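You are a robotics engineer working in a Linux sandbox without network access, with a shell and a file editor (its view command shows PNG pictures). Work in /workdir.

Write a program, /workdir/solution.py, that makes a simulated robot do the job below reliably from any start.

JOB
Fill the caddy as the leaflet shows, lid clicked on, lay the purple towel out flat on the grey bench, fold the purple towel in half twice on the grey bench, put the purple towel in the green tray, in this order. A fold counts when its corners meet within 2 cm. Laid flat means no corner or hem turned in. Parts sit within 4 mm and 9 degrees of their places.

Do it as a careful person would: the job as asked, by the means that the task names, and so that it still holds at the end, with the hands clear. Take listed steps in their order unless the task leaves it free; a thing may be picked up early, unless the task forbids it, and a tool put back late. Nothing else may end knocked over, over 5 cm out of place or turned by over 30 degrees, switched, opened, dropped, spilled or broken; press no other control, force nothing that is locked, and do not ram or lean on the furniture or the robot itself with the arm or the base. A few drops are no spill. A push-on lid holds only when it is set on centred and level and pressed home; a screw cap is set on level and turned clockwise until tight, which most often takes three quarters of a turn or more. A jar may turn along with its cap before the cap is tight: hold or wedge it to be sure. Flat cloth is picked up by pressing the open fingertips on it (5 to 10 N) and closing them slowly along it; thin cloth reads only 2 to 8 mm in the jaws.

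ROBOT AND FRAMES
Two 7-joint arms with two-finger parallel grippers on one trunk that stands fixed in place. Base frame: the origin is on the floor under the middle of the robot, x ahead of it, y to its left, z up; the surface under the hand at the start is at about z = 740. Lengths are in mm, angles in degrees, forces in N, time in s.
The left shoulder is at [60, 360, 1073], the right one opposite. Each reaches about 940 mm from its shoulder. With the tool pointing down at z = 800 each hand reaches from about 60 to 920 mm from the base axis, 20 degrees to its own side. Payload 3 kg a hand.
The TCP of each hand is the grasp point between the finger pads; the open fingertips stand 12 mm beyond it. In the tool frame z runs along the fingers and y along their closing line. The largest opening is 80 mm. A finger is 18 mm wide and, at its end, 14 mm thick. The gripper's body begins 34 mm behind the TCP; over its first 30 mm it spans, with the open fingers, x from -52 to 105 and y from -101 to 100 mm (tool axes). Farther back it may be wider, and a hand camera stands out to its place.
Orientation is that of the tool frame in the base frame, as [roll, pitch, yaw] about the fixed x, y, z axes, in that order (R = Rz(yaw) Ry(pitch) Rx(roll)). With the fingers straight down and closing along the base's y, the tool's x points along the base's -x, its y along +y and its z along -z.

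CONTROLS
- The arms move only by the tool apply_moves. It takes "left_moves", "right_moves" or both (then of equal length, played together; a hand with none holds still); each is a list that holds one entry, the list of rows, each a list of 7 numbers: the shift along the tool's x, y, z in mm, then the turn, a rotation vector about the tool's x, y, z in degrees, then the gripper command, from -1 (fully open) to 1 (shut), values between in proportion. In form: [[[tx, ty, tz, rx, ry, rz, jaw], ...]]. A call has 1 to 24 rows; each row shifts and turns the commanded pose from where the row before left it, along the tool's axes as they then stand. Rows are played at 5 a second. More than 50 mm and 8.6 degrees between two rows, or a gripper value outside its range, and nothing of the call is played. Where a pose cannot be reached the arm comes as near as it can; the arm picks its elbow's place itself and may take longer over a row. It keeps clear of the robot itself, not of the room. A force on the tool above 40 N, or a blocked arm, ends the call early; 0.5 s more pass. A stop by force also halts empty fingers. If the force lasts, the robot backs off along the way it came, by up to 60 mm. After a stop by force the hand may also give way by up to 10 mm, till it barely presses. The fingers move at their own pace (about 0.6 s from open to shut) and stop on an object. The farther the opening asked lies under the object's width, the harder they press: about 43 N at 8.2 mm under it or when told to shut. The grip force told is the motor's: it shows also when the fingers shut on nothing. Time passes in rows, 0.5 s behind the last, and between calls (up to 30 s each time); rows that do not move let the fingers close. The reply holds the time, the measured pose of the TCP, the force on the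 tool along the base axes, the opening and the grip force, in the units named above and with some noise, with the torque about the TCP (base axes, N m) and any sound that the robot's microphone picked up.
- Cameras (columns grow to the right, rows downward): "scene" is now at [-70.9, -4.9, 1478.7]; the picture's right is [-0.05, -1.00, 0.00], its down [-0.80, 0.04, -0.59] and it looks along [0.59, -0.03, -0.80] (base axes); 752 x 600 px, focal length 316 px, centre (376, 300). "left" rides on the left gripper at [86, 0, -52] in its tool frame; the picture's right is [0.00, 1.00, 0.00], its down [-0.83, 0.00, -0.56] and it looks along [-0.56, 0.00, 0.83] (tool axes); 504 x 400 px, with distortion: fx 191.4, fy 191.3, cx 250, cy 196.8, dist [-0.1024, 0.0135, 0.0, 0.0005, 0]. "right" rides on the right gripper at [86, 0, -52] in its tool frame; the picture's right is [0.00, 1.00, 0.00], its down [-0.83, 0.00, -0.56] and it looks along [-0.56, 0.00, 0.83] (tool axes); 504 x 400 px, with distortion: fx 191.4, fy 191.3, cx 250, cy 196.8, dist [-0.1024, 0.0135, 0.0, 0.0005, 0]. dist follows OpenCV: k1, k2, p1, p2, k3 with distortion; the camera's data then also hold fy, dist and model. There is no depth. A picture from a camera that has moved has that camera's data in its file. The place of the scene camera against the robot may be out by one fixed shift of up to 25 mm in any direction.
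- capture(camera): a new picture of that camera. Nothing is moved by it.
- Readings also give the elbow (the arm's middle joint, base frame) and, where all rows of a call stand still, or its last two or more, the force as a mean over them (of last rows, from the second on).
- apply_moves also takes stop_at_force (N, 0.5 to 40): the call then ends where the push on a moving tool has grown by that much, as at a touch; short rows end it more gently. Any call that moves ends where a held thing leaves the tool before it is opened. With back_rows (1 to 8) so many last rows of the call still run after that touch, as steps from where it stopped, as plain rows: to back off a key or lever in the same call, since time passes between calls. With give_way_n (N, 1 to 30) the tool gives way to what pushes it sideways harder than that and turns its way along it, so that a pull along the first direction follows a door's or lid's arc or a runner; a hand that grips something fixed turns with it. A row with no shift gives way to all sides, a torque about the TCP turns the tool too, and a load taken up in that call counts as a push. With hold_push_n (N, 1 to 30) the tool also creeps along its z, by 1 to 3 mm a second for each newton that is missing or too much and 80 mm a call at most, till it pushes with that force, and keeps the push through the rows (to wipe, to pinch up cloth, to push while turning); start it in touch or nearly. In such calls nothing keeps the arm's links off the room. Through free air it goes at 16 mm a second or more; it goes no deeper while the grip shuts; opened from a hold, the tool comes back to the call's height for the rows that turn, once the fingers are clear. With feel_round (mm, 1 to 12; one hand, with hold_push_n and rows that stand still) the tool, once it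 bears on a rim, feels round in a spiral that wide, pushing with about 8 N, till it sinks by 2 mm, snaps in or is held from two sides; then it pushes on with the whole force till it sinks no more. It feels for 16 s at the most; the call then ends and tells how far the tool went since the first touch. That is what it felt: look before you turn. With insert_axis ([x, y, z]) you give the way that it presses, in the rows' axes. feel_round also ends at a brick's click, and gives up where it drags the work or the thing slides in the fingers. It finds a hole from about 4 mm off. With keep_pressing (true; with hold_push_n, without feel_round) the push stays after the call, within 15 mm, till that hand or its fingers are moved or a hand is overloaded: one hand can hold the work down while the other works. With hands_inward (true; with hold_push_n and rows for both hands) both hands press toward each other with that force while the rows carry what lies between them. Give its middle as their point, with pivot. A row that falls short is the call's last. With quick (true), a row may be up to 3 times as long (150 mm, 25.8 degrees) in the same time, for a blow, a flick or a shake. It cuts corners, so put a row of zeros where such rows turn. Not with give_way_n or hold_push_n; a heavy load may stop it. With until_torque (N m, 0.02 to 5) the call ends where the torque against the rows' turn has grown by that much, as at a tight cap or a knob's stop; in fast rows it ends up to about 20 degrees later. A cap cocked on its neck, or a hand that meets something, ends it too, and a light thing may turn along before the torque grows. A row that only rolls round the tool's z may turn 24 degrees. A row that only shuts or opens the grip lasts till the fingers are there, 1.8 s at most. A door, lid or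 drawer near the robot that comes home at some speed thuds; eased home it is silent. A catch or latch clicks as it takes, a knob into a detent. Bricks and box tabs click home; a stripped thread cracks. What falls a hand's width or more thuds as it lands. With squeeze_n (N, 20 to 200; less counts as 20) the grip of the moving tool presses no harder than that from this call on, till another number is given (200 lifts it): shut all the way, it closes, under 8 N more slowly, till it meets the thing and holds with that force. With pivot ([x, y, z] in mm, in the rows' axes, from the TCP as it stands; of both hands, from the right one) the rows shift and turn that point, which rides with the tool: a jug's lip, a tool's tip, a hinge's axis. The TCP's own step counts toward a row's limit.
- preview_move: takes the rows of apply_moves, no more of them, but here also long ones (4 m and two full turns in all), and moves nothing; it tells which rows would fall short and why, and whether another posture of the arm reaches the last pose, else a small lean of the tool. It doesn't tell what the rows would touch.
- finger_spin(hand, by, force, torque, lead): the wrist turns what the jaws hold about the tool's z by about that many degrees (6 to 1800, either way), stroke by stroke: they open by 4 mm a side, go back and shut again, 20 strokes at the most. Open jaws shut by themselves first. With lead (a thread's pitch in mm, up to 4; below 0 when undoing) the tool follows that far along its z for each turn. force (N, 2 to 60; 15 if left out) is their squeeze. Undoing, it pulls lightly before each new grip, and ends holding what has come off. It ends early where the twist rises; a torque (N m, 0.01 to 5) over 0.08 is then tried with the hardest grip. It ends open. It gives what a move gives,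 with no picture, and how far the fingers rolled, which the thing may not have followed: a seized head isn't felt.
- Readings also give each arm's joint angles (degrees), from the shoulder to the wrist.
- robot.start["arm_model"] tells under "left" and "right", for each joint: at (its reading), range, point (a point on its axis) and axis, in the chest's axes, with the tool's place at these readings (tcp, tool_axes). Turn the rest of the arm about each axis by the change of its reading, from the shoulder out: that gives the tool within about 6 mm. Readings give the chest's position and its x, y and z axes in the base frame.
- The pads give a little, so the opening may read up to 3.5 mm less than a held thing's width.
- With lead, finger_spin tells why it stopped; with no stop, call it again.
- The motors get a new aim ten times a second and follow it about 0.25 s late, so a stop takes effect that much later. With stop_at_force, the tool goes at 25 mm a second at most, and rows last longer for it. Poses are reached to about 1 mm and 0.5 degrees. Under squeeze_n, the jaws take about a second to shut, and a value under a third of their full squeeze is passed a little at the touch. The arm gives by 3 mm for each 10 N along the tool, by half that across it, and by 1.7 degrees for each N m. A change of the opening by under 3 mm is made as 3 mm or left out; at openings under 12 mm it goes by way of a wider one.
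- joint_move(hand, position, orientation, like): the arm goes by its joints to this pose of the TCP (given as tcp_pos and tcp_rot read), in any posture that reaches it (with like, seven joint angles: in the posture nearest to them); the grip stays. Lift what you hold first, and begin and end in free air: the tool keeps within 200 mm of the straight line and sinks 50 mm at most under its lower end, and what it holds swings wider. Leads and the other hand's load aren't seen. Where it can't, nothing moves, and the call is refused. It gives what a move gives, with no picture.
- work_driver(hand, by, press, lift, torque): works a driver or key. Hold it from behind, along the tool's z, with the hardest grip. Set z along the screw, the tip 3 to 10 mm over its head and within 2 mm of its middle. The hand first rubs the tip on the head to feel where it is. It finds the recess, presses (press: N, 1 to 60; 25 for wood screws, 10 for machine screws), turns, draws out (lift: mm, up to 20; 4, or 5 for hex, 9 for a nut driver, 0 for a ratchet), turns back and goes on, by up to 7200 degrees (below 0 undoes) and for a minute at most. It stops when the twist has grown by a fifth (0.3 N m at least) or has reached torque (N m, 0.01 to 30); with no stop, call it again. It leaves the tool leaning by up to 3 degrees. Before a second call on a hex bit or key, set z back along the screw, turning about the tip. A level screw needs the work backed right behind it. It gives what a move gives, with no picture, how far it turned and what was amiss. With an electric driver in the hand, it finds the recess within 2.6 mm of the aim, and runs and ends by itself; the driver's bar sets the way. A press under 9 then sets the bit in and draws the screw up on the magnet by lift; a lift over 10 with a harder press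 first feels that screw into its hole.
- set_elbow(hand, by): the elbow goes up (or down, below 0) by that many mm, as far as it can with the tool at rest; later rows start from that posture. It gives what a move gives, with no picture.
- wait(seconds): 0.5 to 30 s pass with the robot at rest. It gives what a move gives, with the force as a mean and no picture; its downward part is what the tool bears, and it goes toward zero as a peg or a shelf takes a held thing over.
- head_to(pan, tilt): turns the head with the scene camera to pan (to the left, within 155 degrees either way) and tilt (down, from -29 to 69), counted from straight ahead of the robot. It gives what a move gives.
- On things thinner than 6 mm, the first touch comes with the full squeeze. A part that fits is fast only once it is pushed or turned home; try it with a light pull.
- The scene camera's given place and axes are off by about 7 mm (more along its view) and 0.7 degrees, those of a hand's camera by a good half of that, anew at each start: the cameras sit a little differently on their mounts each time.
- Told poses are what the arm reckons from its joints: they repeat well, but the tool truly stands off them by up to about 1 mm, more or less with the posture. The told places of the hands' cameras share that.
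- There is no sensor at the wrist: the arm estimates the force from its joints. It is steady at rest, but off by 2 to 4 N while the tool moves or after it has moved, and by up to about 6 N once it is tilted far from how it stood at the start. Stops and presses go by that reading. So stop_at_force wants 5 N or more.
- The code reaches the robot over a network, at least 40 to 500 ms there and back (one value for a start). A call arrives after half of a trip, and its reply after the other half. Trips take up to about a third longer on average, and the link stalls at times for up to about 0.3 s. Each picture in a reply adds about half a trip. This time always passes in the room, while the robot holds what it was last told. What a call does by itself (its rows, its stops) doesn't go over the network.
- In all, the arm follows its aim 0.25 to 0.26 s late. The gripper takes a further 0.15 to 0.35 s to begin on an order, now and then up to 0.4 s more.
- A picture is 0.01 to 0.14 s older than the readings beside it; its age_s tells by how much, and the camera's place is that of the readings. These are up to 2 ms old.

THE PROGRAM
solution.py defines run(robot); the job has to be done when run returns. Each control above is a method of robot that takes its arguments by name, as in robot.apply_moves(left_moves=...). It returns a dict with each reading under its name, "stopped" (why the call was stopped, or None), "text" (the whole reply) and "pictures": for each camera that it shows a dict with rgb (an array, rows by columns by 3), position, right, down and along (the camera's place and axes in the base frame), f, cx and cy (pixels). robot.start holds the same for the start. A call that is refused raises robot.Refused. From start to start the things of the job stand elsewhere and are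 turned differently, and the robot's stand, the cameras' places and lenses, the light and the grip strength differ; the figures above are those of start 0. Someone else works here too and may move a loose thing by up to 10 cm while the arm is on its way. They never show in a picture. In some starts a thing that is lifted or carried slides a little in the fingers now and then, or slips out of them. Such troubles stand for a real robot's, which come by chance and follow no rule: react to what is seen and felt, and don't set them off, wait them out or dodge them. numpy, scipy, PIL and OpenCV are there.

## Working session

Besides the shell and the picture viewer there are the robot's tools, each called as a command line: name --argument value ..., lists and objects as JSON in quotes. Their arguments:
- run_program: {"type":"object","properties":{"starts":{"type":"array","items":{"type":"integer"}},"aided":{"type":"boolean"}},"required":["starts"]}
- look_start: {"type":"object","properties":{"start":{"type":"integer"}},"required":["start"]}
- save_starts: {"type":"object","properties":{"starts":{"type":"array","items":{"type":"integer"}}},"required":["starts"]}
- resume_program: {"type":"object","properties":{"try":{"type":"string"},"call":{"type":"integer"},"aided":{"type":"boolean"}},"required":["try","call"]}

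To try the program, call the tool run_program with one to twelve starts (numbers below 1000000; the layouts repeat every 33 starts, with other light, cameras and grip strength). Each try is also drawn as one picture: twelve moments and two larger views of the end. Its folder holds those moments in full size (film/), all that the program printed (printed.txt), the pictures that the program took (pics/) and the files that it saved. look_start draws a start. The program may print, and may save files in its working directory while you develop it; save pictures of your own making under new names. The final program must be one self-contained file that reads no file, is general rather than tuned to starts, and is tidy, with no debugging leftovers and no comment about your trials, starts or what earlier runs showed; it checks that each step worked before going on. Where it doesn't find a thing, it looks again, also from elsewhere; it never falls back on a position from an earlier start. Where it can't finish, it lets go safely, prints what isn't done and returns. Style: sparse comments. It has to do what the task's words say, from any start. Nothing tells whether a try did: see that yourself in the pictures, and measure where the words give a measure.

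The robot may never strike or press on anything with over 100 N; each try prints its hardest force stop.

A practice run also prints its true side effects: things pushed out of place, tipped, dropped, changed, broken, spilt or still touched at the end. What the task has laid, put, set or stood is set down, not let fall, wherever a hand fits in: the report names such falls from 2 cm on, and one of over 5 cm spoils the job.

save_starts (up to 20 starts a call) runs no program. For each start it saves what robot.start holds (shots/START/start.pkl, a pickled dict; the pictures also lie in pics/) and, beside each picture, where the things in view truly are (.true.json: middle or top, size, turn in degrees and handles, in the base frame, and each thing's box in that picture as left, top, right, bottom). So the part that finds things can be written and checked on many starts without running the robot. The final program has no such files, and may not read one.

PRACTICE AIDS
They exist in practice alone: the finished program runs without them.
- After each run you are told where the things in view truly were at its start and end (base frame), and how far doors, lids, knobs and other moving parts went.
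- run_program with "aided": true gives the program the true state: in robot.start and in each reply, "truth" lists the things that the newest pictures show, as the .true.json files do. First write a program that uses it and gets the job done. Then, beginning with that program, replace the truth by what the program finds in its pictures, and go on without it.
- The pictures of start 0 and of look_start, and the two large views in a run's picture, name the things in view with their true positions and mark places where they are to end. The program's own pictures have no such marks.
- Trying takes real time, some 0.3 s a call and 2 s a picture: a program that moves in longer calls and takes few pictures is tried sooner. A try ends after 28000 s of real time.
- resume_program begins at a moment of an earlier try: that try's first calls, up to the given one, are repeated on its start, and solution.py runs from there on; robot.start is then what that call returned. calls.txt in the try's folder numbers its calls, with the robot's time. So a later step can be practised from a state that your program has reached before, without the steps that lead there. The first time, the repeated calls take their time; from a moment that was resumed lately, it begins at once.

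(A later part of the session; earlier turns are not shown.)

```bash
cd /workdir; cat src/60_filling.py
```

```text
FOUND, EASY = 0.38, 60
AS_HELD, SLID = (0.03,) * 6, (3, 0.3, 4, 0.3, 4, 2)
BY_EDGES, BY_SHAFT = (0.7, 0.3, 0.05, 0.3, 0.7, 0.3), (0.05, 0.4, 0.05, 0.5, 0.05, 0.05)


class Filling:
    """Puts the parts into the caddy with the right hand."""

    def __init__(self, rig, room):
        self.hand, self.room = rig.right, room
        self.caddy, self.holder = make_caddy(), Thing("holder", [Piece(cuboid(15, 54, 0, 22), "white")])
        self.parts = {part.name: part for part in make_parts()}
        self.inside, self.views, self.closest, self.lost_at, self.cleared = {}, [], [], {}, set()
        self.label_known = self.clicked = False

    def look(self, point, turns=()):
        """A picture from this point, by one of the given turns of the tool or else by one that is easy to reach."""
        bearing = heading(point[:2] - self.hand.chain.shoulder[:2])
        turns = [*turns, *(down(bearing + yaw, pitch) for yaw in (0, 45, -45, 90) for pitch in (20, 35, 5))]
        self.views.append(self.room.look_from(self.hand, [eye_at(point, R) for R in turns]))
        return self.views[-1]

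    # -------- the work place

    def survey(self):
        room = self.room
        room.things["unseen"] = [Prism(cuboid(300, 800, 870) + [550, 0, 0])]
        room.floors["board"] = Prism(cuboid(300, 300, BENCH + 8) + [500, -350, 0])
        self.find_caddy([vec(380, y, 1060) for y in (-310, -200, -400, -50)])
        board = self.caddy.pose * Pose([-105, 0, 0])
        room.wall = board.p[1] - 290
        room.floors["board"] = Prism(board(cuboid(165, 120, 0)))
        behind = Pose(vec(self.caddy.pose.p[:2], 0))
        room.things["behind"] = [Prism(behind(cuboid(150, 600, 810) + [235, 300, 0]))]
        room.things["behind"] += [Prism(behind(cuboid(100, 400, top) + [x + 100, 380, 0])) for x, top in ((110, 880), (135, 950), (160, 1010))]
        self.look(board([-100, 20, 270]), [down(0, 15)])
        self.place_parts(board, self.views[-2:])
        room.forget("unseen")
        self.calibrate()
        self.place_parts(self.caddy.pose * Pose([-105, 0, 0]), self.views[-6:-4])

    def find_caddy(self, stations):
        for station in stations:
            view = self.look(station, [down(0, 10)])
            self.room.floors.pop("caddy", None)
            pose, score = self.caddy.search([view], self.room, [yawed(angle) for angle in range(-90, 90, 6)], (9, 9, 0.3, 0.2, 0.2, 6))
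            if score > 0.5:
                return self.set_caddy(pose)
        raise Trouble("the caddy is not to be seen")

    def refind_caddy(self):
        self.find_caddy([self.flat_caddy()([-130, y, 280]) for y in (0, 100)])
        self.track_caddy(self.room.look_from(self.hand, [self.flat_caddy() * Pose([0, 0, 150], down(0, 20))]))

    def set_caddy(self, pose):
        self.caddy.pose = pose
        self.room.floors["caddy"] = Prism(pose(self.caddy.points))
        self.room.seen["caddy"] = [(self.caddy.pieces[0], pose)]
        for name, local in self.inside.items():
            self.room.note(self.parts[name], pose * local)

    def flat_caddy(self):
        return Pose(vec(self.caddy.pose.p[:2], self.room.floors["board"].top), yawed(heading(self.caddy.pose.R[:, 0])))

    def track_caddy(self, view, screens=()):
        screens = [*self.room.screens("caddy"), *screens]
        pose, score = fit(self.caddy.pieces, self.flat_caddy(), [view], (3, 3, 0.5, 0.2, 0.2, 2), screens, reaches=(5, 2.5, 1.2, 1))
        if score > 0.6:
            self.set_caddy(pose)
        return score > 0.6

    def calibrate(self):
        """Works out how the camera sits on the hand from four views of the caddy."""
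        for _ in range(2):
            stations = [Pose([x, y, 142], down(yaw, pitch)) for x, y, yaw, pitch in ((0, -20, -70, 0), (32, 0, 0, 0), (0, 20, 80, 0), (0, 0, 0, 20))]
            views = [self.room.look_from(self.hand, [self.flat_caddy() * pose, self.flat_caddy() * stations[3]]) for pose in stations]
            self.views += views
            for pieces, reaches in ((self.caddy.pieces[:1], (9, 6, 4)), (self.caddy.pieces, (2.5, 1.5, 1))):
                self.caddy.pose, score = fit(pieces, self.flat_caddy(), views, (9, 9, 0.2, 0.1, 0.1, 3), self.room.screens("caddy"), None, reaches, True)
            if score > 0.8:
                return self.set_caddy(self.caddy.pose)
            self.hand.mount = np.zeros(6)
            self.find_caddy([self.caddy.pose([-150, y, 300]) for y in (0, 100)])
        raise Trouble("the caddy cannot be measured")

    def place_parts(self, board, views):
        """A first idea of where the holder and all the parts stand."""
        room, pins = self.room, [part for part in self.parts.values() if part.pin]
        room.note(self.holder, board * Pose([-136, -60, 0]))
        for _ in range(2):
            for part in pins:
                room.note(part, self.holder.pose * Pose([0, part.socket, 2]))
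            room.note(self.holder, fit(self.holder.pieces, self.holder.pose, views, (2, 2, 0.1, 0.1, 0.1, 0.5), room.screens("holder"), reaches=(3, 1.5))[0])
        self.review(views, 1.0)

    def review(self, views, doubt=0.35):
        """Seeks out the loose parts that these views do not show where they were."""
        room = self.room
        for part in (self.parts[name] for name in ("block", "brush", "bottle", "lid", "jar") if name not in self.inside):
            old = fit(part.pieces, part.pose, views, STANDING, room.screens(part.name))[1] if part.name in room.seen else 0
            if old < doubt:
                pose, score = part.search(views, room, part.upright(), STANDING)
                if score > (0.3 if doubt == 1 else max(0.45, old + 0.25)):
                    self.label_known &= part.name != "bottle"
                    room.note(part, pose)

    def overlook(self):
        view = self.look(self.flat_caddy()([-190, 10, 260]), [down(0, 20)])
        if not self.track_caddy(view):
            self.refind_caddy()
        self.review([view])

    # -------- finding a part

    def measure(self, part, views):
        """The pose that suits these views, near where the part is thought to be, and how well it does."""
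        screens, pose = self.room.screens(part.name), part.pose
        if part.pin and pose.tilt < 30:
            return fit(part.pieces, pose, views, IN_SOCKET, screens, Pose(pose([0, 0, 22])), (9, 5, 2.5, 1.2, 1))
        anchor = Pose(pose(part.middle))
        seeds = [pose * Pose([0, 0, 0], yawed(angle)) for angle in ((0, -20, 20) if part.period == 90 and pose.tilt < 30 else (0,))]
        if pose.tilt > 60 and part.pin:
            seeds.append(pose * Pose([0, 0, part.height], turn([180, 0, 0])))
        firm = max((fit(part.pieces, seed, views, STANDING, screens, anchor) for seed in seeds), key=lambda one: one[1])
        loose = fit(part.pieces, firm[0], views, LOOSE, screens, anchor, (9, 6, 3, 1.5, 1))
        return loose if loose[1] > firm[1] + (0.14 if len(views) == 1 else 0.06) else firm

    def close_look(self, part):
        """Measures a part from above, and from the side too where that is needed."""
        pose, views = part.pose, []
        in_caddy, top = self.room.floors["caddy"].aside(pose.p[None])[0] < 0, pose(part.points)[:, 2].max()
        if part.pin and pose.tilt < 30:
            stations = [(vec(pose.p[:2] + [-65 if in_caddy else 65, y], pose.p[2] + 195), down(0, 10 if in_caddy else 36)) for y in (35, -35)]
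        else:
            middle = pose(part.middle)[:2]
            stations = [(vec(middle, top + 105), down(self.hand.yaw, 12)), (vec(middle + [-70 if middle[0] > 400 else 60, 25], top + 100), down(0, 15))]
        for point, R in stations:
            views.append(self.look(point, [R]))
            if in_caddy:
                self.track_caddy(views[-1])
            pose, score = self.measure(part, views)
            if score < 0.15 or score > 0.5 and not in_caddy and pose.tilt < (8 if part.pin else 1):
                break
        if score > FOUND:
            self.closest = views
            self.room.note(part, pose)
        return score > FOUND

    def candidates(self, part, views):
        """Poses in which a part may have come to rest, the likeliest first."""
        room, found = self.room, []
        seats = [self.caddy.pose * Pose(part.seat)] * (part.name != "lid" or "jar" in self.inside)
        for seat in seats + ([self.holder.pose * Pose([0, part.socket, 2])] if part.pin else []):
            part.pose = seat
            found.append(self.measure(part, views))
        if not part.pin:
            found.append(part.search(views, room, part.upright(), STANDING))
        found = [(pose, score + 0.08) for pose, score in found]
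        if part.name not in ("block", "lid"):
            found.append(part.search(views, room, part.toppled(), LOOSE))
        return [pose for pose, score in sorted(found, key=lambda one: -one[1]) if score > 0.33]

    def find(self, part):
        """Looks closely at a part, and all round for it if it is not where it was."""
        room = self.room
        if part.name in room.seen and self.close_look(part):
            return
        self.inside.pop(part.name, None)
        room.forget(part.name)
        self.label_known &= part.name != "bottle"
        stations = [self.flat_caddy()([x, y, 270]) for x, y in ((-170, -40), (-110, 80), (-10, 0), (-200, 120), (-110, 270), (-130, -110))]
        if part.name in self.lost_at:
            place = self.lost_at.pop(part.name)
            stations = [vec(place + step, BENCH + 230) for step in ([-45, 45], [25, -15])] + stations
        room.things["unseen"] = [Prism(cuboid(300, 800, BENCH + 36 + part.height) + [550, 0, 0])]
        try:
            before = self.look(stations[0], [down(0, 20)])
            for station in stations[1:]:
                views = [before, self.look(station, [down(0, 20)])]
                before = views[1]
                for pose in self.candidates(part, views):
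                    room.note(part, pose)
                    if self.close_look(part):
                        return
                    room.forget(part.name)
        finally:
            room.forget("unseen")
        raise Trouble(f"the {part.name} is not to be seen")

    def find_label(self, bottle):
        """Turns the bottle's frame so that the face with the label is the one at -x."""
        label, glass = (np.c_[np.full(21, -12.5), lattice((-7.5, 7.5), heights, step=2.5)] for heights in ((22.5, 27.5), (12, 17)))
        screens, plain = self.room.screens(), set()
        views = [view for view in self.views[-12:] if norm(view.camera().p - bottle.pose.p) < 220]
        for corner in (45, 225, 135, 315, 0, 180, None):
            for view in views:
                pose, score = fit(bottle.pieces, bottle.pose, [view], (1, 1, 0.1, 0.1, 0.1, 1), self.room.screens("bottle"), reaches=(2,))
                for angle in range(0, 360, 90):
                    points = (pose * Pose([0, 0, 0], yawed(angle)))(np.vstack([label, glass]))
                    pixels = view.pixels(points)
                    upper, lower = np.median(view.sample(view.sat, pixels.reshape(2, -1, 2)), axis=1)
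                    if score > 0.33 and lower > 0.5 and area(pixels[hull_order(pixels[:21])]) > 25 and view.shows(points, screens).all():
                        plain |= {angle} if upper > 0.85 * lower else set(range(0, 360, 90)) - {angle} if upper < 0.6 * lower else set()
            if len(plain) == 3:
                self.room.note(bottle, bottle.pose * Pose([0, 0, 0], yawed(540 - sum(plain))))
                self.label_known = True
                return
            if corner is not None:
                plain = plain if len(plain) < 4 else set()
                away = heading(bottle.pose.R[:, 0]) + corner
                views = [self.look(bottle.pose([0, 0, 140]) + vec(105 * toward(away), 0), [down(away + 180, pitch) for pitch in (-10, 10)])]
        raise Trouble("the bottle's label is not to be seen")

    def targets(self, part):
        """The poses in which a part is rightly in the caddy, in the caddy's frame."""
        seat = part.seat if part.name != "lid" else self.inside["jar"].p + [0, 0, 29]
        return [Pose(seat, yawed(angle)) for angle in part.turns]

    def in_place(self, part):
        local = self.caddy.pose.inv() * part.pose
        point = [0, 0, part.depth] if part.pin else part.middle
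        miss = local(point) - self.targets(part)[0](point)
        askew = abs(wrap(heading(local.R[:, 0]), 360 / len(part.turns))) if part.period else 0
        proven = {"lid": self.clicked, "bottle": self.label_known, "stick": local.tilt < 4.5}.get(part.name, True)
        return proven and norm(miss[:2]) < 3.5 and abs(miss[2]) < 3 and max(local.tilt, askew) < 7

    # -------- moving a part

    def strain(self, pose, grasp, but):
        clear = self.room.clearance(pose(gripper_points(grasp.opening)), but)
        facing = wrap(heading(np.cross(pose.R[:, 1], UP)) - 45) + 45
        return np.inf if clear < 1.5 else 15 - min(clear, 15) + 30 * (clear < 3) + 0.02 * abs(facing)

    def awkwardness(self, pose):
        twist = self.room.posture_for(self.hand, [pose.shifted(60 * UP), pose])[1]
        return 0 if twist < TAME else 4 + twist / 9

    def grasps(self, part):
        lying = part.pose.tilt > 45
        pitches = (45, 60, 75, 90, -45) if lying else (0, 12, 22, 32, 42, 52, -15, -30)
        for pitch, (yaw, shift, width), higher in itertools.product(pitches, part.grasps, (0, 10, 20) if part.pin and not lying else (0,)):
            grasp = Grasp(part, yaw, shift, width, pitch, higher)
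            if lying:
                pick = part.pose * grasp.tool
                if abs(pick.R[2, 1]) > 0.12 or pick.R[2, 2] > -0.6:
                    continue
                fingers = pick(gripper_points(grasp.opening))
                grasp.tool = part.pose.inv() * pick.shifted(UP * max(0, (self.room.level(fingers) + 1.2 - fingers[:, 2]).max()))
            yield grasp

    def plan(self, part, goals):
        """The easiest grasp with which the part can be picked up and brought to one of the goals: its cost, itself, and that goal."""
        but, best, tries = [part.name, "jar" if part.name == "lid" else ""], (np.inf, None, None), 0
        picks = [(grasp.cost + self.strain(part.pose * grasp.tool, grasp, [part.name]), grasp) for grasp in self.grasps(part)]
        for cost, grasp in sorted(picks, key=lambda one: one[0]):
            if cost >= best[0] - 2 or tries > 12:
                break
            pick = part.pose * grasp.tool
            cost += self.awkwardness(pick)
            if cost < best[0]:
                tries += best[1] is not None
                costs = [cost + self.strain(goal * grasp.tool, grasp, but) + 0.02 * norm(pick.offset_to(goal * grasp.tool)[3:]) for goal in goals]
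                for i in np.argsort(costs)[:4]:
                    if costs[i] < best[0]:
                        best = min(best, (costs[i] + self.awkwardness(goals[i] * grasp.tool), grasp, goals[i]), key=lambda plan: plan[0])
        return best

    def free_places(self, part, shunned=()):
        if part.pin:
            return [self.holder.pose * Pose([0, part.socket, 2], yawed(angle)) for angle in part.turns]
        board = self.room.floors["board"]
        places = lattice(*zip(board.hull.min(0), board.hull.max(0)), step=12)
        prisms = self.room.obstacles([part.name]) + [self.room.floors["caddy"]]
        spaces = [prism.aside(places) for prism in prisms] + [np.linalg.norm(places - other.pose.p[:2], axis=1) - 170 for other in shunned]
        space = np.min(spaces + [-1.6 * board.aside(places)], axis=0)
        return [Pose(vec(places[space.argmax()], board.top), yawed(angle)) for angle in ANY_WAY]

    def still_there(self, part, view):
        pose, score = self.measure(part, [*self.closest, view])
        there = score > 0.3 and self.measure(part, [view])[1] > 0.2 and norm(pose(part.middle) - part.pose(part.middle)) < 4
        if there and (part.pin or part.pose.tilt > 1):
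            self.room.note(part, pose)
        return there

    def pick_up(self, part, grasp):
        """Returns the part's pose in the tool's frame, or None if it was not caught."""
        hand, room = self.hand, self.room
        pick = part.pose * grasp.tool
        rise = (part.pose(part.points)[:, 2].max() + 12 - pick(gripper_points(0))[:, 2].min()) * UP
        hand.jaws(grasp.opening)
        room.travel(hand, pick.shifted(rise), [pick], 12, [part.name])
        if not self.still_there(part, hand.look()):
            return None
        pick = part.pose * grasp.tool
        hand.settle(pick.shifted(rise))
        if hand.move(pick, stop_at_force=8)["stopped"] and hand.pose.p[2] > pick.p[2] + 3:
            hand.move(pick.shifted(rise))
            return None
        hand.settle(pick)
        held = grasp.tool.inv().shifted(hand.pose.inv()(pick.p) * [1, 0, 1])
        hand.jaws(grasp.shut, grasp.shut)
        if not grasp.holds(hand):
            self.let_go(part, grasp)
            return None
        self.inside.pop(part.name, None)
        room.forget(part.name)
        hand.load = held(part.points)
        hand.move(pick.shifted((45 if part.pin else 22) * UP), mm=16)
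        return held

    def in_hand(self, part, grasp, held, view, spread):
        """The part's pose in the fingers, which squash it a little. One view tells little along its rays, so a slide has to show clearly."""
        tool, squash = view.tool, [1, min(1.0, (self.hand.gap + 1) / grasp.width), 1]
        pieces = [Piece(held.inv()(held(piece.points) * squash), piece.colour) for piece in part.pieces]
        firm, slid = (fit(pieces, tool * held, [view], one, self.room.screens(), tool, (7, 4, 2.5, 1.2, 1)) for one in (spread, SLID))
        pose, score = slid if slid[1] > firm[1] + 0.14 else firm
        return tool.inv() * pose if score > 0.3 else held

    def let_go(self, part, grasp):
        hand = self.hand
        hand.load = np.empty((0, 3))
        hand.move((hand.pose.shifted(0.3 * UP), hand.opening), *[(hand.pose.shifted(0.3 * UP), grasp.opening)] * 3)
        hand.move(hand.aim.shifted((part.height - part.grip + 20) * UP), mm=20)

    def carry(self, part, grasp, put, height):
        """Brings the held part that high over where it is to go, and tells whether it got there."""
        for _ in range(3):
            if not grasp.holds(self.hand):
                raise Slip
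            try:
                reply = self.room.travel(self.hand, put.shifted(height * UP), [put], 12, ["jar"] * (part.name == "lid"), 30)
            except Trouble:
                break
            if reply and not reply["stopped"] and grasp.holds(self.hand):
                return True
        return False

    def lower_in(self, put, depth, slack, tries):
        """Lowers the held part into a hole. Where it meets the rim, it tries next where the hole most likely is."""
        hand, sideways = self.hand, unit(put.R[:2, 1])
        axes, steps = np.array([across(sideways), sideways]), lattice((-8, 8), (-4, 4), step=0.4)
        odds = (1 + ((steps / [2.5, 0.9]) ** 2).sum(1)) ** -2
        for _ in range(tries):
            step = steps[odds.argmax()]
            trial = put.shifted(vec(step @ axes, 0))
            hand.move(trial.shifted((depth + 4) * UP))
            hand.settle(trial.shifted((depth + 4) * UP), 0.5)
            hand.move(*[trial.shifted(height * UP) for height in vec(depth + np.arange(2.5, -4, -1.2), -1)], mm=3, stop_at_force=6)
            miss = hand.pose.p - put.p
            if miss[2] < slack:
                return True
            odds *= 1 - 0.97 * np.exp(-np.linalg.norm((steps - axes @ miss[:2]) / [1.1, 1.3], axis=1) ** 3)
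            odds[np.linalg.norm(steps - step, axis=1) < 0.5] *= 0.3
            hand.move(hand.aim.at_height(put.p[2] + depth + 4), mm=8)
        return False

    def set_down(self, part, grasp, held, goals):
        """Puts the held part at the first of these places that takes it."""
        for goal in goals:
            put, socket = goal * held.inv(), part.pin and goal.tilt < 30
            if self.carry(part, grasp, put, 28 if socket else 12) and (not socket or self.lower_in(put, 20, 8, 20)):
                if not socket:
                    self.hand.move(put.shifted(-4 * UP), mm=4, stop_at_force=6)
                self.room.note(part, goal)
                return self.let_go(part, grasp)

    def put_in(self, part, grasp, held, target):
        """Returns whether the part has gone in and is let go."""
        hand, room, lid = self.hand, self.room, part.name == "lid"
        depth = 9 if lid else part.depth
        if part.pin:
            held = self.in_hand(part, grasp, held, hand.look(), BY_EDGES if part.period else BY_SHAFT)
        for tries in (7, 14, 28):
            if not self.carry(part, grasp, self.caddy.pose * target * held.inv(), depth + (20 if part.pin else 6)):
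                return False
            view = hand.look()
            if not self.track_caddy(view, [(piece, view.tool * held) for piece in part.pieces if piece.solid]):
                self.refind_caddy()
                continue
            held = self.in_hand(part, grasp, held, view, AS_HELD)
            put = self.caddy.pose * target * held.inv()
            if self.lower_in(put, depth, 2 if part.name == "block" else 0.4 * depth, 1 if lid else tries) or lid:
                break
        else:
            return False
        if lid:
            self.press_lid()
        if not grasp.holds(hand):
            raise Slip
        if part.name == "stick":
            self.lean(hand.pose * held)
        self.inside[part.name] = target
        room.note(part, self.caddy.pose * target)
        self.let_go(part, grasp)
        return True

    def press_lid(self):
        hand = self.hand
        way = (hand.aim.R.T @ -UP).tolist()
        self.clicked = "snap" in hand.move(*[hand.aim] * 12, hold_push_n=28, insert_axis=way)["text"]
        if not self.clicked:
            hand.move(hand.pose.shifted(UP))
            self.clicked = "snap" in hand.move(*[hand.aim] * 4, hold_push_n=28, feel_round=4, insert_axis=way)["text"]

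    def lean(self, stick):
        """Rests the stick lightly against the side of its wide hole, so that it cannot fall over to the far side."""
        hand = self.hand
        sideways = hand.pose.R[:, 1]
        rim = Pose(stick([0, 0, 24]))
        leant = rim * Pose(2.3 * sideways, turn(1.3 * np.cross(UP, sideways))) * rim.inv() * hand.pose
        hand.move(hand.pose.shifted(2.5 * UP), leant.shifted(2.5 * UP), leant, leant)

    def transfer(self, part, grasp, goal, for_good):
        origin = part.pose
        try:
            held = self.pick_up(part, grasp)
            if held is not None and not (for_good and self.put_in(part, grasp, held, self.caddy.pose.inv() * goal)):
                places = sorted(self.free_places(part), key=lambda place: self.strain(place * held.inv(), grasp, [part.name]))
                self.set_down(part, grasp, held, [origin if for_good else goal, *places[:3], origin])
        except Slip:
            self.lost_at[part.name] = self.hand.pose.p[:2]
        finally:
            if len(self.hand.load):
                if grasp.holds(self.hand):
                    self.hand.move(self.hand.aim.at_height(BENCH + 10), mm=5, stop_at_force=6)
                self.let_go(part, grasp)

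    def make_room(self, part):
        """Takes the nearest loose thing away from a part that is hemmed in. A pin can only go into the caddy."""
        distances = {other: norm(other.pose.p - part.pose.p) for other in self.parts.values()
                     if other is not part and other.name in self.room.seen and other.name not in self.inside and other not in self.cleared}
        other = min(distances, key=distances.get, default=None)
        if other is None or distances[other] > 170:
            return False
        self.cleared.add(other)
        if other.pin:
            self.install(other)
        else:
            self.find(other)
            cost, grasp, goal = self.plan(other, self.free_places(other, [part]))
            if cost < EASY:
                self.transfer(other, grasp, goal, False)
        return True

    def install(self, part):
        """Takes the part to its pocket if that can be done in one go, else first to a place where it is easier to grasp."""
        if part.name == "lid" and "jar" not in self.inside:
            raise Trouble("the jar is not in the caddy")
        self.overlook()
        detour = 12
        for tries_left in range(8, -1, -1):
            self.find(part)
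            if part.name == "bottle" and part.pose.tilt < 30 and not self.label_known:
                self.find_label(part)
            if self.in_place(part):
                self.inside[part.name] = self.caddy.pose.inv() * part.pose
                return
            direct = aside = np.inf, None, None
            if part.name != "bottle" or self.label_known:
                direct = self.plan(part, [self.caddy.pose * target for target in self.targets(part)])
            if direct[0] > 40:
                aside = self.plan(part, self.free_places(part))
            for_good = direct[0] <= aside[0] + detour
            cost, grasp, goal = direct if for_good else aside
            if tries_left and not (cost > EASY and self.make_room(part)):
                if grasp is None:
                    raise Trouble(f"there is no room to grasp the {part.name}")
                self.transfer(part, grasp, goal, for_good)
                detour += 0 if for_good else 80
        raise Trouble(f"the {part.name} does not sit in its place")

    def disturbed(self):
        """The parts that no longer show where they were put."""
        views = [self.look(self.caddy.pose([x, y, 215]), [down(0, 15)]) for x, y in ((-75, -35), (-75, 35))]
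        self.track_caddy(views[-1])
        placed = [self.parts[name] for name in self.inside if name != "jar" or "lid" not in self.inside]
        return [part for part in placed if fit(part.pieces, part.pose, views, IN_SOCKET, self.room.screens(part.name), reaches=(2, 1))[1] < 0.3]

    def run(self):
        self.survey()
        waiting, troubles = list(self.parts.values()), {}
        for _ in range(3):
            for part in waiting[:]:
                try:
                    self.install(part)
                    waiting.remove(part)
                except Trouble as trouble:
                    troubles[part.name] = str(trouble)
            waiting += [part for part in self.disturbed() if part not in waiting]
            if not waiting:
                return
        raise Trouble(", ".join(troubles.get(part.name, f"the {part.name} may be out of place") for part in waiting))
```

```bash
cd /workdir; cat src/30_view.py src/45_search.py src/50_parts.py
```

```text
# ---------------------------------------------------------------- pictures

# Hue and saturation, or a range of saturations.
COLOURS = {"wood": (36, 0.47), "cream": (22, 0.14), "white": (45, 0.05), "leaf": (122, 0.19), "mint": (142, 0.28), "amber": (38, 0.66),
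           "pink": (338, 0.18), "maroon": (5, 0.28), "red": (347, 0.60), "blue": (216, 0.28, 0.65)}
PALE = ("cream", "white")


class Piece:
    """A convex piece of a thing, or a flat mark on it."""

    def __init__(self, points, colour=None):
        self.points, self.colour = points, colour
        self.solid = np.ptp(points[:, 2]) > 0.5
        if self.solid:
            self.faces = np.unique(ConvexHull(points).equations.round(3), axis=0)

    def hides(self, pose, eye, points):
        back = pose.inv()
        eye = back(eye)
        rays = back(points) - eye
        lengths = np.linalg.norm(rays, axis=1)
        slope = rays / lengths[:, None] @ self.faces[:, :3].T
        cuts = -(self.faces[:, :3] @ eye + self.faces[:, 3]) / np.where(slope == 0, 1e-9, slope)
        enter, leave = np.where(slope < 0, cuts, 0).max(1), np.where(slope >= 0, cuts, np.inf).min(1)
        return (enter < leave) & (enter < lengths - 4)


FINGER = [Piece(cuboid(9, 7, -9, 11) + [0, 7, 0]), Piece(np.vstack([cuboid(9, 7, -6) + [0, 10, 0], cuboid(11, 10, -26, -36) + [0, 17, 0]]))]
PALM = Piece(cuboid(21, 130, -35, -70))


class View:
    """One picture of a hand camera. The hand's mount correction is applied to its told place."""

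    def __init__(self, picture, hand, tool, gap):
        self.hand, self.tool = hand, tool
        self.told = Pose(picture["position"], Rotation.from_matrix(np.array([picture[k] for k in ("right", "down", "along")]).T).as_matrix())
        self.matrix = np.array([[picture["f"], 0, picture["cx"]], [0, picture.get("fy", picture["f"]), picture["cy"]], [0, 0, 1]], float)
        self.dist = np.array(picture.get("dist", np.zeros(5)), float)
        self.gripper = [(PALM, tool)] + [(piece, tool * Pose([0, side * gap / 2, 0], yawed(90 - 90 * side))) for side in (1, -1) for piece in FINGER]
        rgb = cv2.GaussianBlur(picture["rgb"].astype(np.float32), (0, 0), 0.6)
        hand.casts.append(self.colour_cast(rgb))
        self.rgb = rgb / np.exp(np.median(hand.casts, axis=0)).astype(np.float32)
        self.hue, self.sat, self.val = cv2.split(cv2.cvtColor(cv2.GaussianBlur(self.rgb, (0, 0), 0.7) / 255, cv2.COLOR_RGB2HSV))
        self.maps = {}

    @staticmethod
    def colour_cast(rgb):
        """Takes the commonest near-neutral tint for grey."""
        samples = rgb[:260:4, ::4].reshape(-1, 3) + 1
        tints = np.log(samples) - np.log(samples).mean(1, keepdims=True)
        grey = np.zeros(3)
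        for spread in (0.25, 0.12, 0.07):
            weights = np.exp(-((tints - grey) ** 2).sum(1) / spread ** 2) * (samples.mean(1) > 25) + 1e-9
            grey = weights @ tints / weights.sum()
        return grey

    def likeness(self, colour):
        if colour not in self.maps:
            hue, *depths = COLOURS[colour]
            angle, sat = np.radians(self.hue - hue), np.clip(self.sat, depths[0], depths[-1])
            depth, tint = self.sat * np.cos(angle) - sat, self.sat * np.sin(angle)
            self.maps[colour] = 1 / (1 + ((depth / (0.05 + 0.27 * sat)) ** 2 + (tint / (0.045 + 0.12 * sat)) ** 2) ** 2)
        return self.maps[colour]

    def camera(self, mount=None):
        mount = self.hand.mount if mount is None else mount
        return self.told * Pose(mount[:3], turn(mount[3:]))

    def rays(self, points, mount=None):
        local = self.camera(mount).inv()(points)
        return np.clip(local[..., :2] / np.maximum(local[..., 2:], 1), -2.5, 2.5)

    def pixels(self, points, mount=None):
        x, y = np.moveaxis(self.rays(points, mount), -1, 0)
        k1, k2, p1, p2, k3 = self.dist
        r = x * x + y * y
        gain = 1 + r * (k1 + r * (k2 + r * k3))
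        x, y = x * gain + 2 * p1 * x * y + p2 * (r + 2 * x * x), y * gain + p1 * (r + 2 * y * y) + 2 * p2 * x * y
        return np.stack([x, y], -1) * self.matrix.diagonal()[:2] + self.matrix[:2, 2]

    def on_level(self, pixels, z):
        flat = cv2.undistortPointsIter(np.asarray(pixels, float).reshape(-1, 1, 2), self.matrix, self.dist, None, None, (3, 30, 1e-4))[:, 0]
        camera = self.camera()
        rays = np.c_[flat, np.ones(len(flat))] @ camera.R.T
        return (camera.p + rays * ((z - camera.p[2]) / np.minimum(rays[:, 2:], -0.05)))[:, :2]

    @staticmethod
    def sample(image, pixels):
        return cv2.remap(np.asarray(image, np.float32), np.asarray(pixels, np.float32), None, cv2.INTER_LINEAR, borderMode=cv2.BORDER_REPLICATE)

    def shows(self, points, screens=()):
        """Which points are in the picture, and not behind the gripper or the screens."""
        pixels, eye = self.pixels(points), self.camera().p
        seen = np.all((pixels > 3) & (pixels < np.array(self.val.shape[::-1]) - 4), axis=-1)
        for piece, pose in [*self.gripper, *screens]:
            seen &= ~piece.hides(pose, eye, points)
        return seen

    def coloured(self, hue, spread, sat=0.25, val=0.08):
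        return (np.abs(wrap(self.hue - hue)) < spread) & (self.sat > sat) & (self.val > val)

    def contour(self, piece, pose, screens):
        """Visible points on a piece's outline, with the outward directions in the picture."""
        corners = pose(piece.points)
        corners = corners[hull_order(self.rays(corners))]
        corners = np.vstack([corners, corners[:1]])
        run = vec(0, np.cumsum(np.linalg.norm(np.diff(self.pixels(corners), axis=0), axis=1) + 1e-6))
        count = int(np.clip(run[-1] / 3, 12, 110))
        stations = (np.arange(count) + 0.5) * run[-1] / count
        points, ahead = (np.stack([np.interp(at, run, axis) for axis in corners.T], 1) for at in (stations, stations + 0.2))
        tangent = self.pixels(ahead) - self.pixels(points)
        normals = tangent[:, ::-1] * [1, -1] / (np.linalg.norm(tangent, axis=1, keepdims=True) + 1e-9)
        margin = 1.2 * normals @ self.camera().R[:, :2].T
        screens = [screen for screen in screens if screen[0] is not piece]
        seen = self.shows(np.vstack([points + margin, points - margin]), screens).reshape(2, -1).all(0)
        return points[seen], normals[seen], count

    def edges(self, piece, points, normals, reach):
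        """Along each normal: how far off the likeliest edge of the piece lies, in pixels, and how well it fits."""
        span = np.ceil(np.clip(reach * self.matrix[0, 0] / norm(points.mean(0) - self.camera().p), 1.5, 14))
        steps = np.arange(-span - 2, span + 2.1, 0.5)
        lines = self.pixels(points)[:, None] + normals[:, None] * steps[:, None]
        sideways = normals[:, None, ::-1] * [1, -1]
        profile = np.log(sum(self.sample(self.rgb, lines + k * sideways) for k in (-1, 0, 1)) / 3 + 12)
        change = profile[:, :-8] - profile[:, 8:]
        merit = np.minimum(np.linalg.norm(change, axis=2) / 0.22, 1)
        if piece.colour:
            inside = self.sample(self.likeness(piece.colour), lines)
            merit *= inside[:, :-8] * (change.sum(2) > 0 if piece.colour in PALE else 1 - 0.6 * inside[:, 8:])
        profile = np.exp(profile)
        slope = np.linalg.norm(profile[:, 2:] - profile[:, :-2], axis=2)
        before, here, after = slope[:, 2:-4], slope[:, 3:-3], slope[:, 4:-2]
        peaks = (here >= before) & (here >= after)
        ranks = peaks * merit * np.sqrt(here) * np.exp(-(steps[4:-4] / span) ** 2)
        best = np.arange(len(points)), ranks.argmax(1)
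        shift = 0.25 * (before - after)[best] / np.minimum((before + after - 2 * here)[best], -1e-6)
        return steps[4:-4][best[1]] + np.clip(shift, -0.5, 0.5), merit[best] * peaks[best]


def blobs(mask, least):
    labels, count = ndimage.label(mask)
    sizes = np.bincount(labels.ravel(), minlength=count + 1)
    return [labels == i for i in np.argsort(-sizes) if i and sizes[i] >= least]


def outline(mask):
    contours = cv2.findContours(mask.astype(np.uint8), cv2.RETR_EXTERNAL, cv2.CHAIN_APPROX_NONE)[0]
    return max(contours, key=len)[:, 0].astype(float)


def area(polygon):
    return float(cv2.contourArea(np.asarray(polygon, np.float32)))


def fit(pieces, pose, views, spread, screens=(), anchor=None, reaches=(6, 3, 1.5, 1), calibrate=False):
    """Draws a thing's outlines onto the edges in the views. Returns its pose and the share of the outline that was found.

    spread is how far it may move along and about the anchor's axes; calibrate corrects the camera's mount too."""
    anchor = anchor or Pose(pose.p)
    hand, local = views[0].hand, anchor.inv() * pose
    spread = vec(spread, [4, 4, 4, 0.4, 0.4, 0.4] if calibrate else [])
    x, score = vec(np.zeros(6), hand.mount if calibrate else []), 0.0

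    def placed(x):
        return anchor * Pose(x[:3], turn(x[3:6])) * local

    for reach in reaches:
        pose, seen, merits, whole = placed(x), [], [], 0
        hiding = [*screens, *((piece, pose) for piece in pieces if piece.solid)]
        for view in views:
            found = []
            for piece in pieces:
                points, normals, count = view.contour(piece, pose, hiding)
                whole += count
                if len(points):
                    offsets, merit = view.edges(piece, points, normals, reach)
                    found.append(np.c_[pose.inv()(points), normals, view.pixels(points) + normals * offsets[:, None]])
                    merits.append(merit)
            if found:
                seen.append((view, np.vstack(found)))
        if not seen:
            return pose, 0.0

        def misses(x):
            return np.hstack([((view.pixels(placed(x)(found[:, :3]), x[6:] if calibrate else None) - found[:, 5:]) * found[:, 3:5]).sum(1)
                              for view, found in seen])

        merit, miss = np.hstack(merits), misses(x)
        slopes = np.stack([(misses(x + 0.01 * e) - miss) / 0.01 for e in np.eye(len(x))], 1)
        step = np.zeros(len(x))
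        for tolerance in (reach + 0.5, 0.5 * reach + 0.4, 0.3 * reach + 0.4, 0.2 * reach + 0.4):
            weighted = slopes.T * (merit / (1 + ((miss + slopes @ step) / tolerance) ** 2))
            step = -np.linalg.solve(weighted @ slopes + np.diag(spread ** -2), weighted @ miss + x / spread ** 2)
        x = x + step
        score = float((merit * (np.abs(miss + slopes @ step) < 1.5)).sum() / max(len(merit), 0.3 * whole))
        if calibrate:
            hand.mount = x[6:]
    return placed(x), score


# ---------------------------------------------------------------- finding things

class Thing:
    """Its frame stands in the middle of its foot."""

    def __init__(self, name, pieces):
        self.name, self.pieces, self.pose = name, pieces, None
        self.points = np.vstack([piece.points for piece in pieces])
        self.height = float(self.points[:, 2].max())
        self.middle = vec(0, 0, self.height / 2)

    def stencils(self, rest, cell):
        """For each coloured piece: its colour, its height, and a stencil that answers to it as seen from above."""
        half = int(np.abs(rest(self.points)[:, :2]).max() / cell) + 6
        covered = np.zeros((2 * half + 1, 2 * half + 1), np.uint8)
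        for piece in sorted(self.pieces, key=lambda piece: (-rest(piece.points)[:, 2].max(), piece.solid)):
            points = rest(piece.points)
            whole = cv2.fillConvexPoly(covered * 0, ((points[hull_order(points), :2] / cell + half) * 16).astype(np.int32), 1, cv2.LINE_8, 4)
            inside, around = whole & ~covered, cv2.dilate(whole, np.ones((9, 9))) - cv2.dilate(whole, np.ones((3, 3)))
            covered |= whole
            if piece.colour and inside.sum() > 0.3 * whole.sum():
                yield piece.colour, round(points[:, 2].mean() / 3) * 3, (inside / inside.sum() - 0.8 * around / around.sum()).astype(np.float32)

    def search(self, views, room, turns, spread, cell=2.5):
        """The likeliest pose of the thing lying or standing in one of these ways, and how well it fits."""
        grid = np.stack(np.meshgrid(np.arange(250, 740, cell), np.arange(-650, 200, cell)), -1)
        floor = room.level(grid.reshape(-1, 2)).reshape(grid.shape[:2])
        maps, rests = {}, [Pose(-vec((R @ self.middle)[:2], (self.points @ R.T)[:, 2].min()), R) for R in turns]

        def evidence(colour, height):
            total, count = 0, 0
            for view in views:
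                pixels = view.pixels(np.dstack([grid, floor + height]))
                within = np.all((pixels > 0) & (pixels < [view.val.shape[1], 0.82 * view.val.shape[0]]), axis=-1)
                light = np.clip(view.val / np.percentile(view.val, 80) - 0.5, 0, 1) if colour in PALE else 1
                total, count = total + within * view.sample(view.likeness(colour) * light, pixels), count + within
            return (total / np.maximum(count, 1)).astype(np.float32)

        best, which = np.full(floor.shape, -1.0), np.zeros(floor.shape, int)
        for i, rest in enumerate(rests):
            answer = 0
            for colour, height, stencil in self.stencils(rest, cell):
                if (colour, height) not in maps:
                    maps[colour, height] = evidence(colour, height)
                answer = answer + cv2.filter2D(maps[colour, height], -1, stencil)
            best, which = np.maximum(best, answer), np.where(answer > best, i, which)
        for _, pose in room.screens(self.name, "caddy", "jar" if self.name == "lid" else ""):
            best[np.linalg.norm(grid - pose.p[:2], axis=-1) < 12] = -1
        found = []
        for _ in range(3):
            at = np.unravel_index(best.argmax(), best.shape)
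            pose = rests[which[at]].shifted(vec(grid[at], floor[at]))
            found.append(fit(self.pieces, pose, views, spread, room.screens(self.name), Pose(pose(self.middle))))
            best[np.linalg.norm(grid - grid[at], axis=-1) < 18] = -1
        return max(found, key=lambda one: one[1])


# ---------------------------------------------------------------- the caddy and its parts

CADDY_HEIGHT = 28.0
ANY_WAY = tuple(range(0, 360, 15))
STANDING, LOOSE, IN_SOCKET = (6, 6, 0.3, 0.2, 0.2, 6), (6, 6, 5, 6, 6, 6), (1.5, 1.5, 0.3, 3, 3, 2)


class Part(Thing):
    """Once a part is in place its frame lies like the caddy's, but for one of its turns.

    grip is the height that the fingertips go down to; a grasp is a yaw, a shift along the part and a width."""

    def __init__(self, name, pieces, pocket, depth, grip, grasps, turns=ANY_WAY, period=None, socket=None):
        super().__init__(name, pieces)
        self.depth, self.grip, self.grasps, self.turns, self.period, self.socket = depth, grip, grasps, turns, period, socket
        self.seat = vec(pocket, CADDY_HEIGHT - depth)
        self.pin = socket is not None

    def upright(self):
        return [yawed(angle) for angle in range(0, self.period or 1, 10)]

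    def toppled(self):
        droop = 5.5 if self.name == "brush" else 0
        step = 4 if self.height > 100 else 12
        return [yawed(angle) @ turn([0, 90 - droop, 0]) for angle in range(0, 360, step)]


def all_round(width):
    return [(yaw, 0, width) for yaw in ANY_WAY]


def make_caddy():
    def pocket(x, y, *half):
        return Piece((cuboid(*half, CADDY_HEIGHT) if half[1:] else ring(half[0], CADDY_HEIGHT)) + [x, y, 0])

    return Thing("caddy", [Piece(cuboid(50, 105, 0, CADDY_HEIGHT), "wood"), pocket(-20, 72, 22), pocket(-20, 12, 13.5, 13.5), pocket(-20, -60, 13, 36),
                           pocket(28, 78, 3, 10.5), pocket(28, 30, 4), pocket(28, -16, 5.5), pocket(28, -72, 13)])


def make_parts():
    """In the leaflet's order."""
    jar = [Piece(lathe((1, 19.5), (3, 20), (27, 20)), "white"), Piece(lathe((27, 18.6), (34.5, 18.6)), "white"), Piece(ring(16.2, 35), "cream")]
    lid = [Piece(lathe((0, 21), (11, 21), (12.3, 20.3)), "leaf"), Piece(ring(16, 12.5), "white")]
    bottle = [Piece(cuboid(12.5, 12.5, 1, 35.5), "amber"), Piece(lathe((40, 8), (66, 7.5)), "white")]
    stick = [Piece(lathe((0, 1.2), (8, 2.5), (105, 2.5), (110, 1)), "wood")]
    file = [Piece(np.vstack([cuboid(2, 9, 0, 106), cuboid(1.5, 5.5, 110.5)]), "red")]
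    brush = [Piece(lathe((1, 10.8), (42, 11)), "maroon"), Piece(lathe((42, 11), (63, 17), (73, 15.4)), "pink")]
    pen = [Piece(lathe((0, 2.8), (35, 4), (85, 3.9)), "blue"), Piece(lathe((85, 3.3), (100, 1.3))), Piece(lathe((100, 0.7), (111, 0.7)))]
    block_grasps = [(yaw, shift, 24) for yaw in (90, 270) for shift in (0, -18, 18)] + [(0, 0, 70), (180, 0, 70)]
    return [
        Part("jar", jar, (-20, 72), 12, 15, all_round(40)),
        Part("lid", lid, (-20, 72), -17, 2, all_round(42)),
        Part("block", [Piece(cuboid(11.8, 34.8, 0.3, 24), "mint")], (-20, -60), 12, 15.5, block_grasps, (0, 180), 180),
        Part("bottle", bottle, (-20, 12), 12, 46, all_round(15), (0,), 90),
        Part("stick", stick, (28, 30), 24, 72, all_round(5), socket=0),
        Part("file", file, (28, 78), 24, 72, [(0, 0, 18), (180, 0, 18)], (0, 180), 180, socket=38),
        Part("brush", brush, (28, -72), 12, 54, all_round(33)),
        Part("pen", pen, (28, -16), 24, 70, all_round(8), socket=-39),
    ]


class Grasp:
    def __init__(self, part, yaw, shift, width, pitch, higher):
        sag = TIP * abs(np.cos(np.radians(pitch))) + 9 * abs(np.sin(np.radians(pitch)))
        self.tool = Pose([0, shift, part.grip + higher + sag], down(yaw, pitch))
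        self.width, self.opening = width, min(80.0, width + 11)
        self.cost = 0.15 * abs(pitch) + 0.1 * abs(shift) + 0.2 * higher + 18 * (width > 60)
        self.shut = 0.76 * width if part.name == "block" else 0.0

    def holds(self, hand):
        if self.shut:
            return hand.grip > 2.5
        return max(2.0, self.width - 5) < hand.gap < self.width + 2
```

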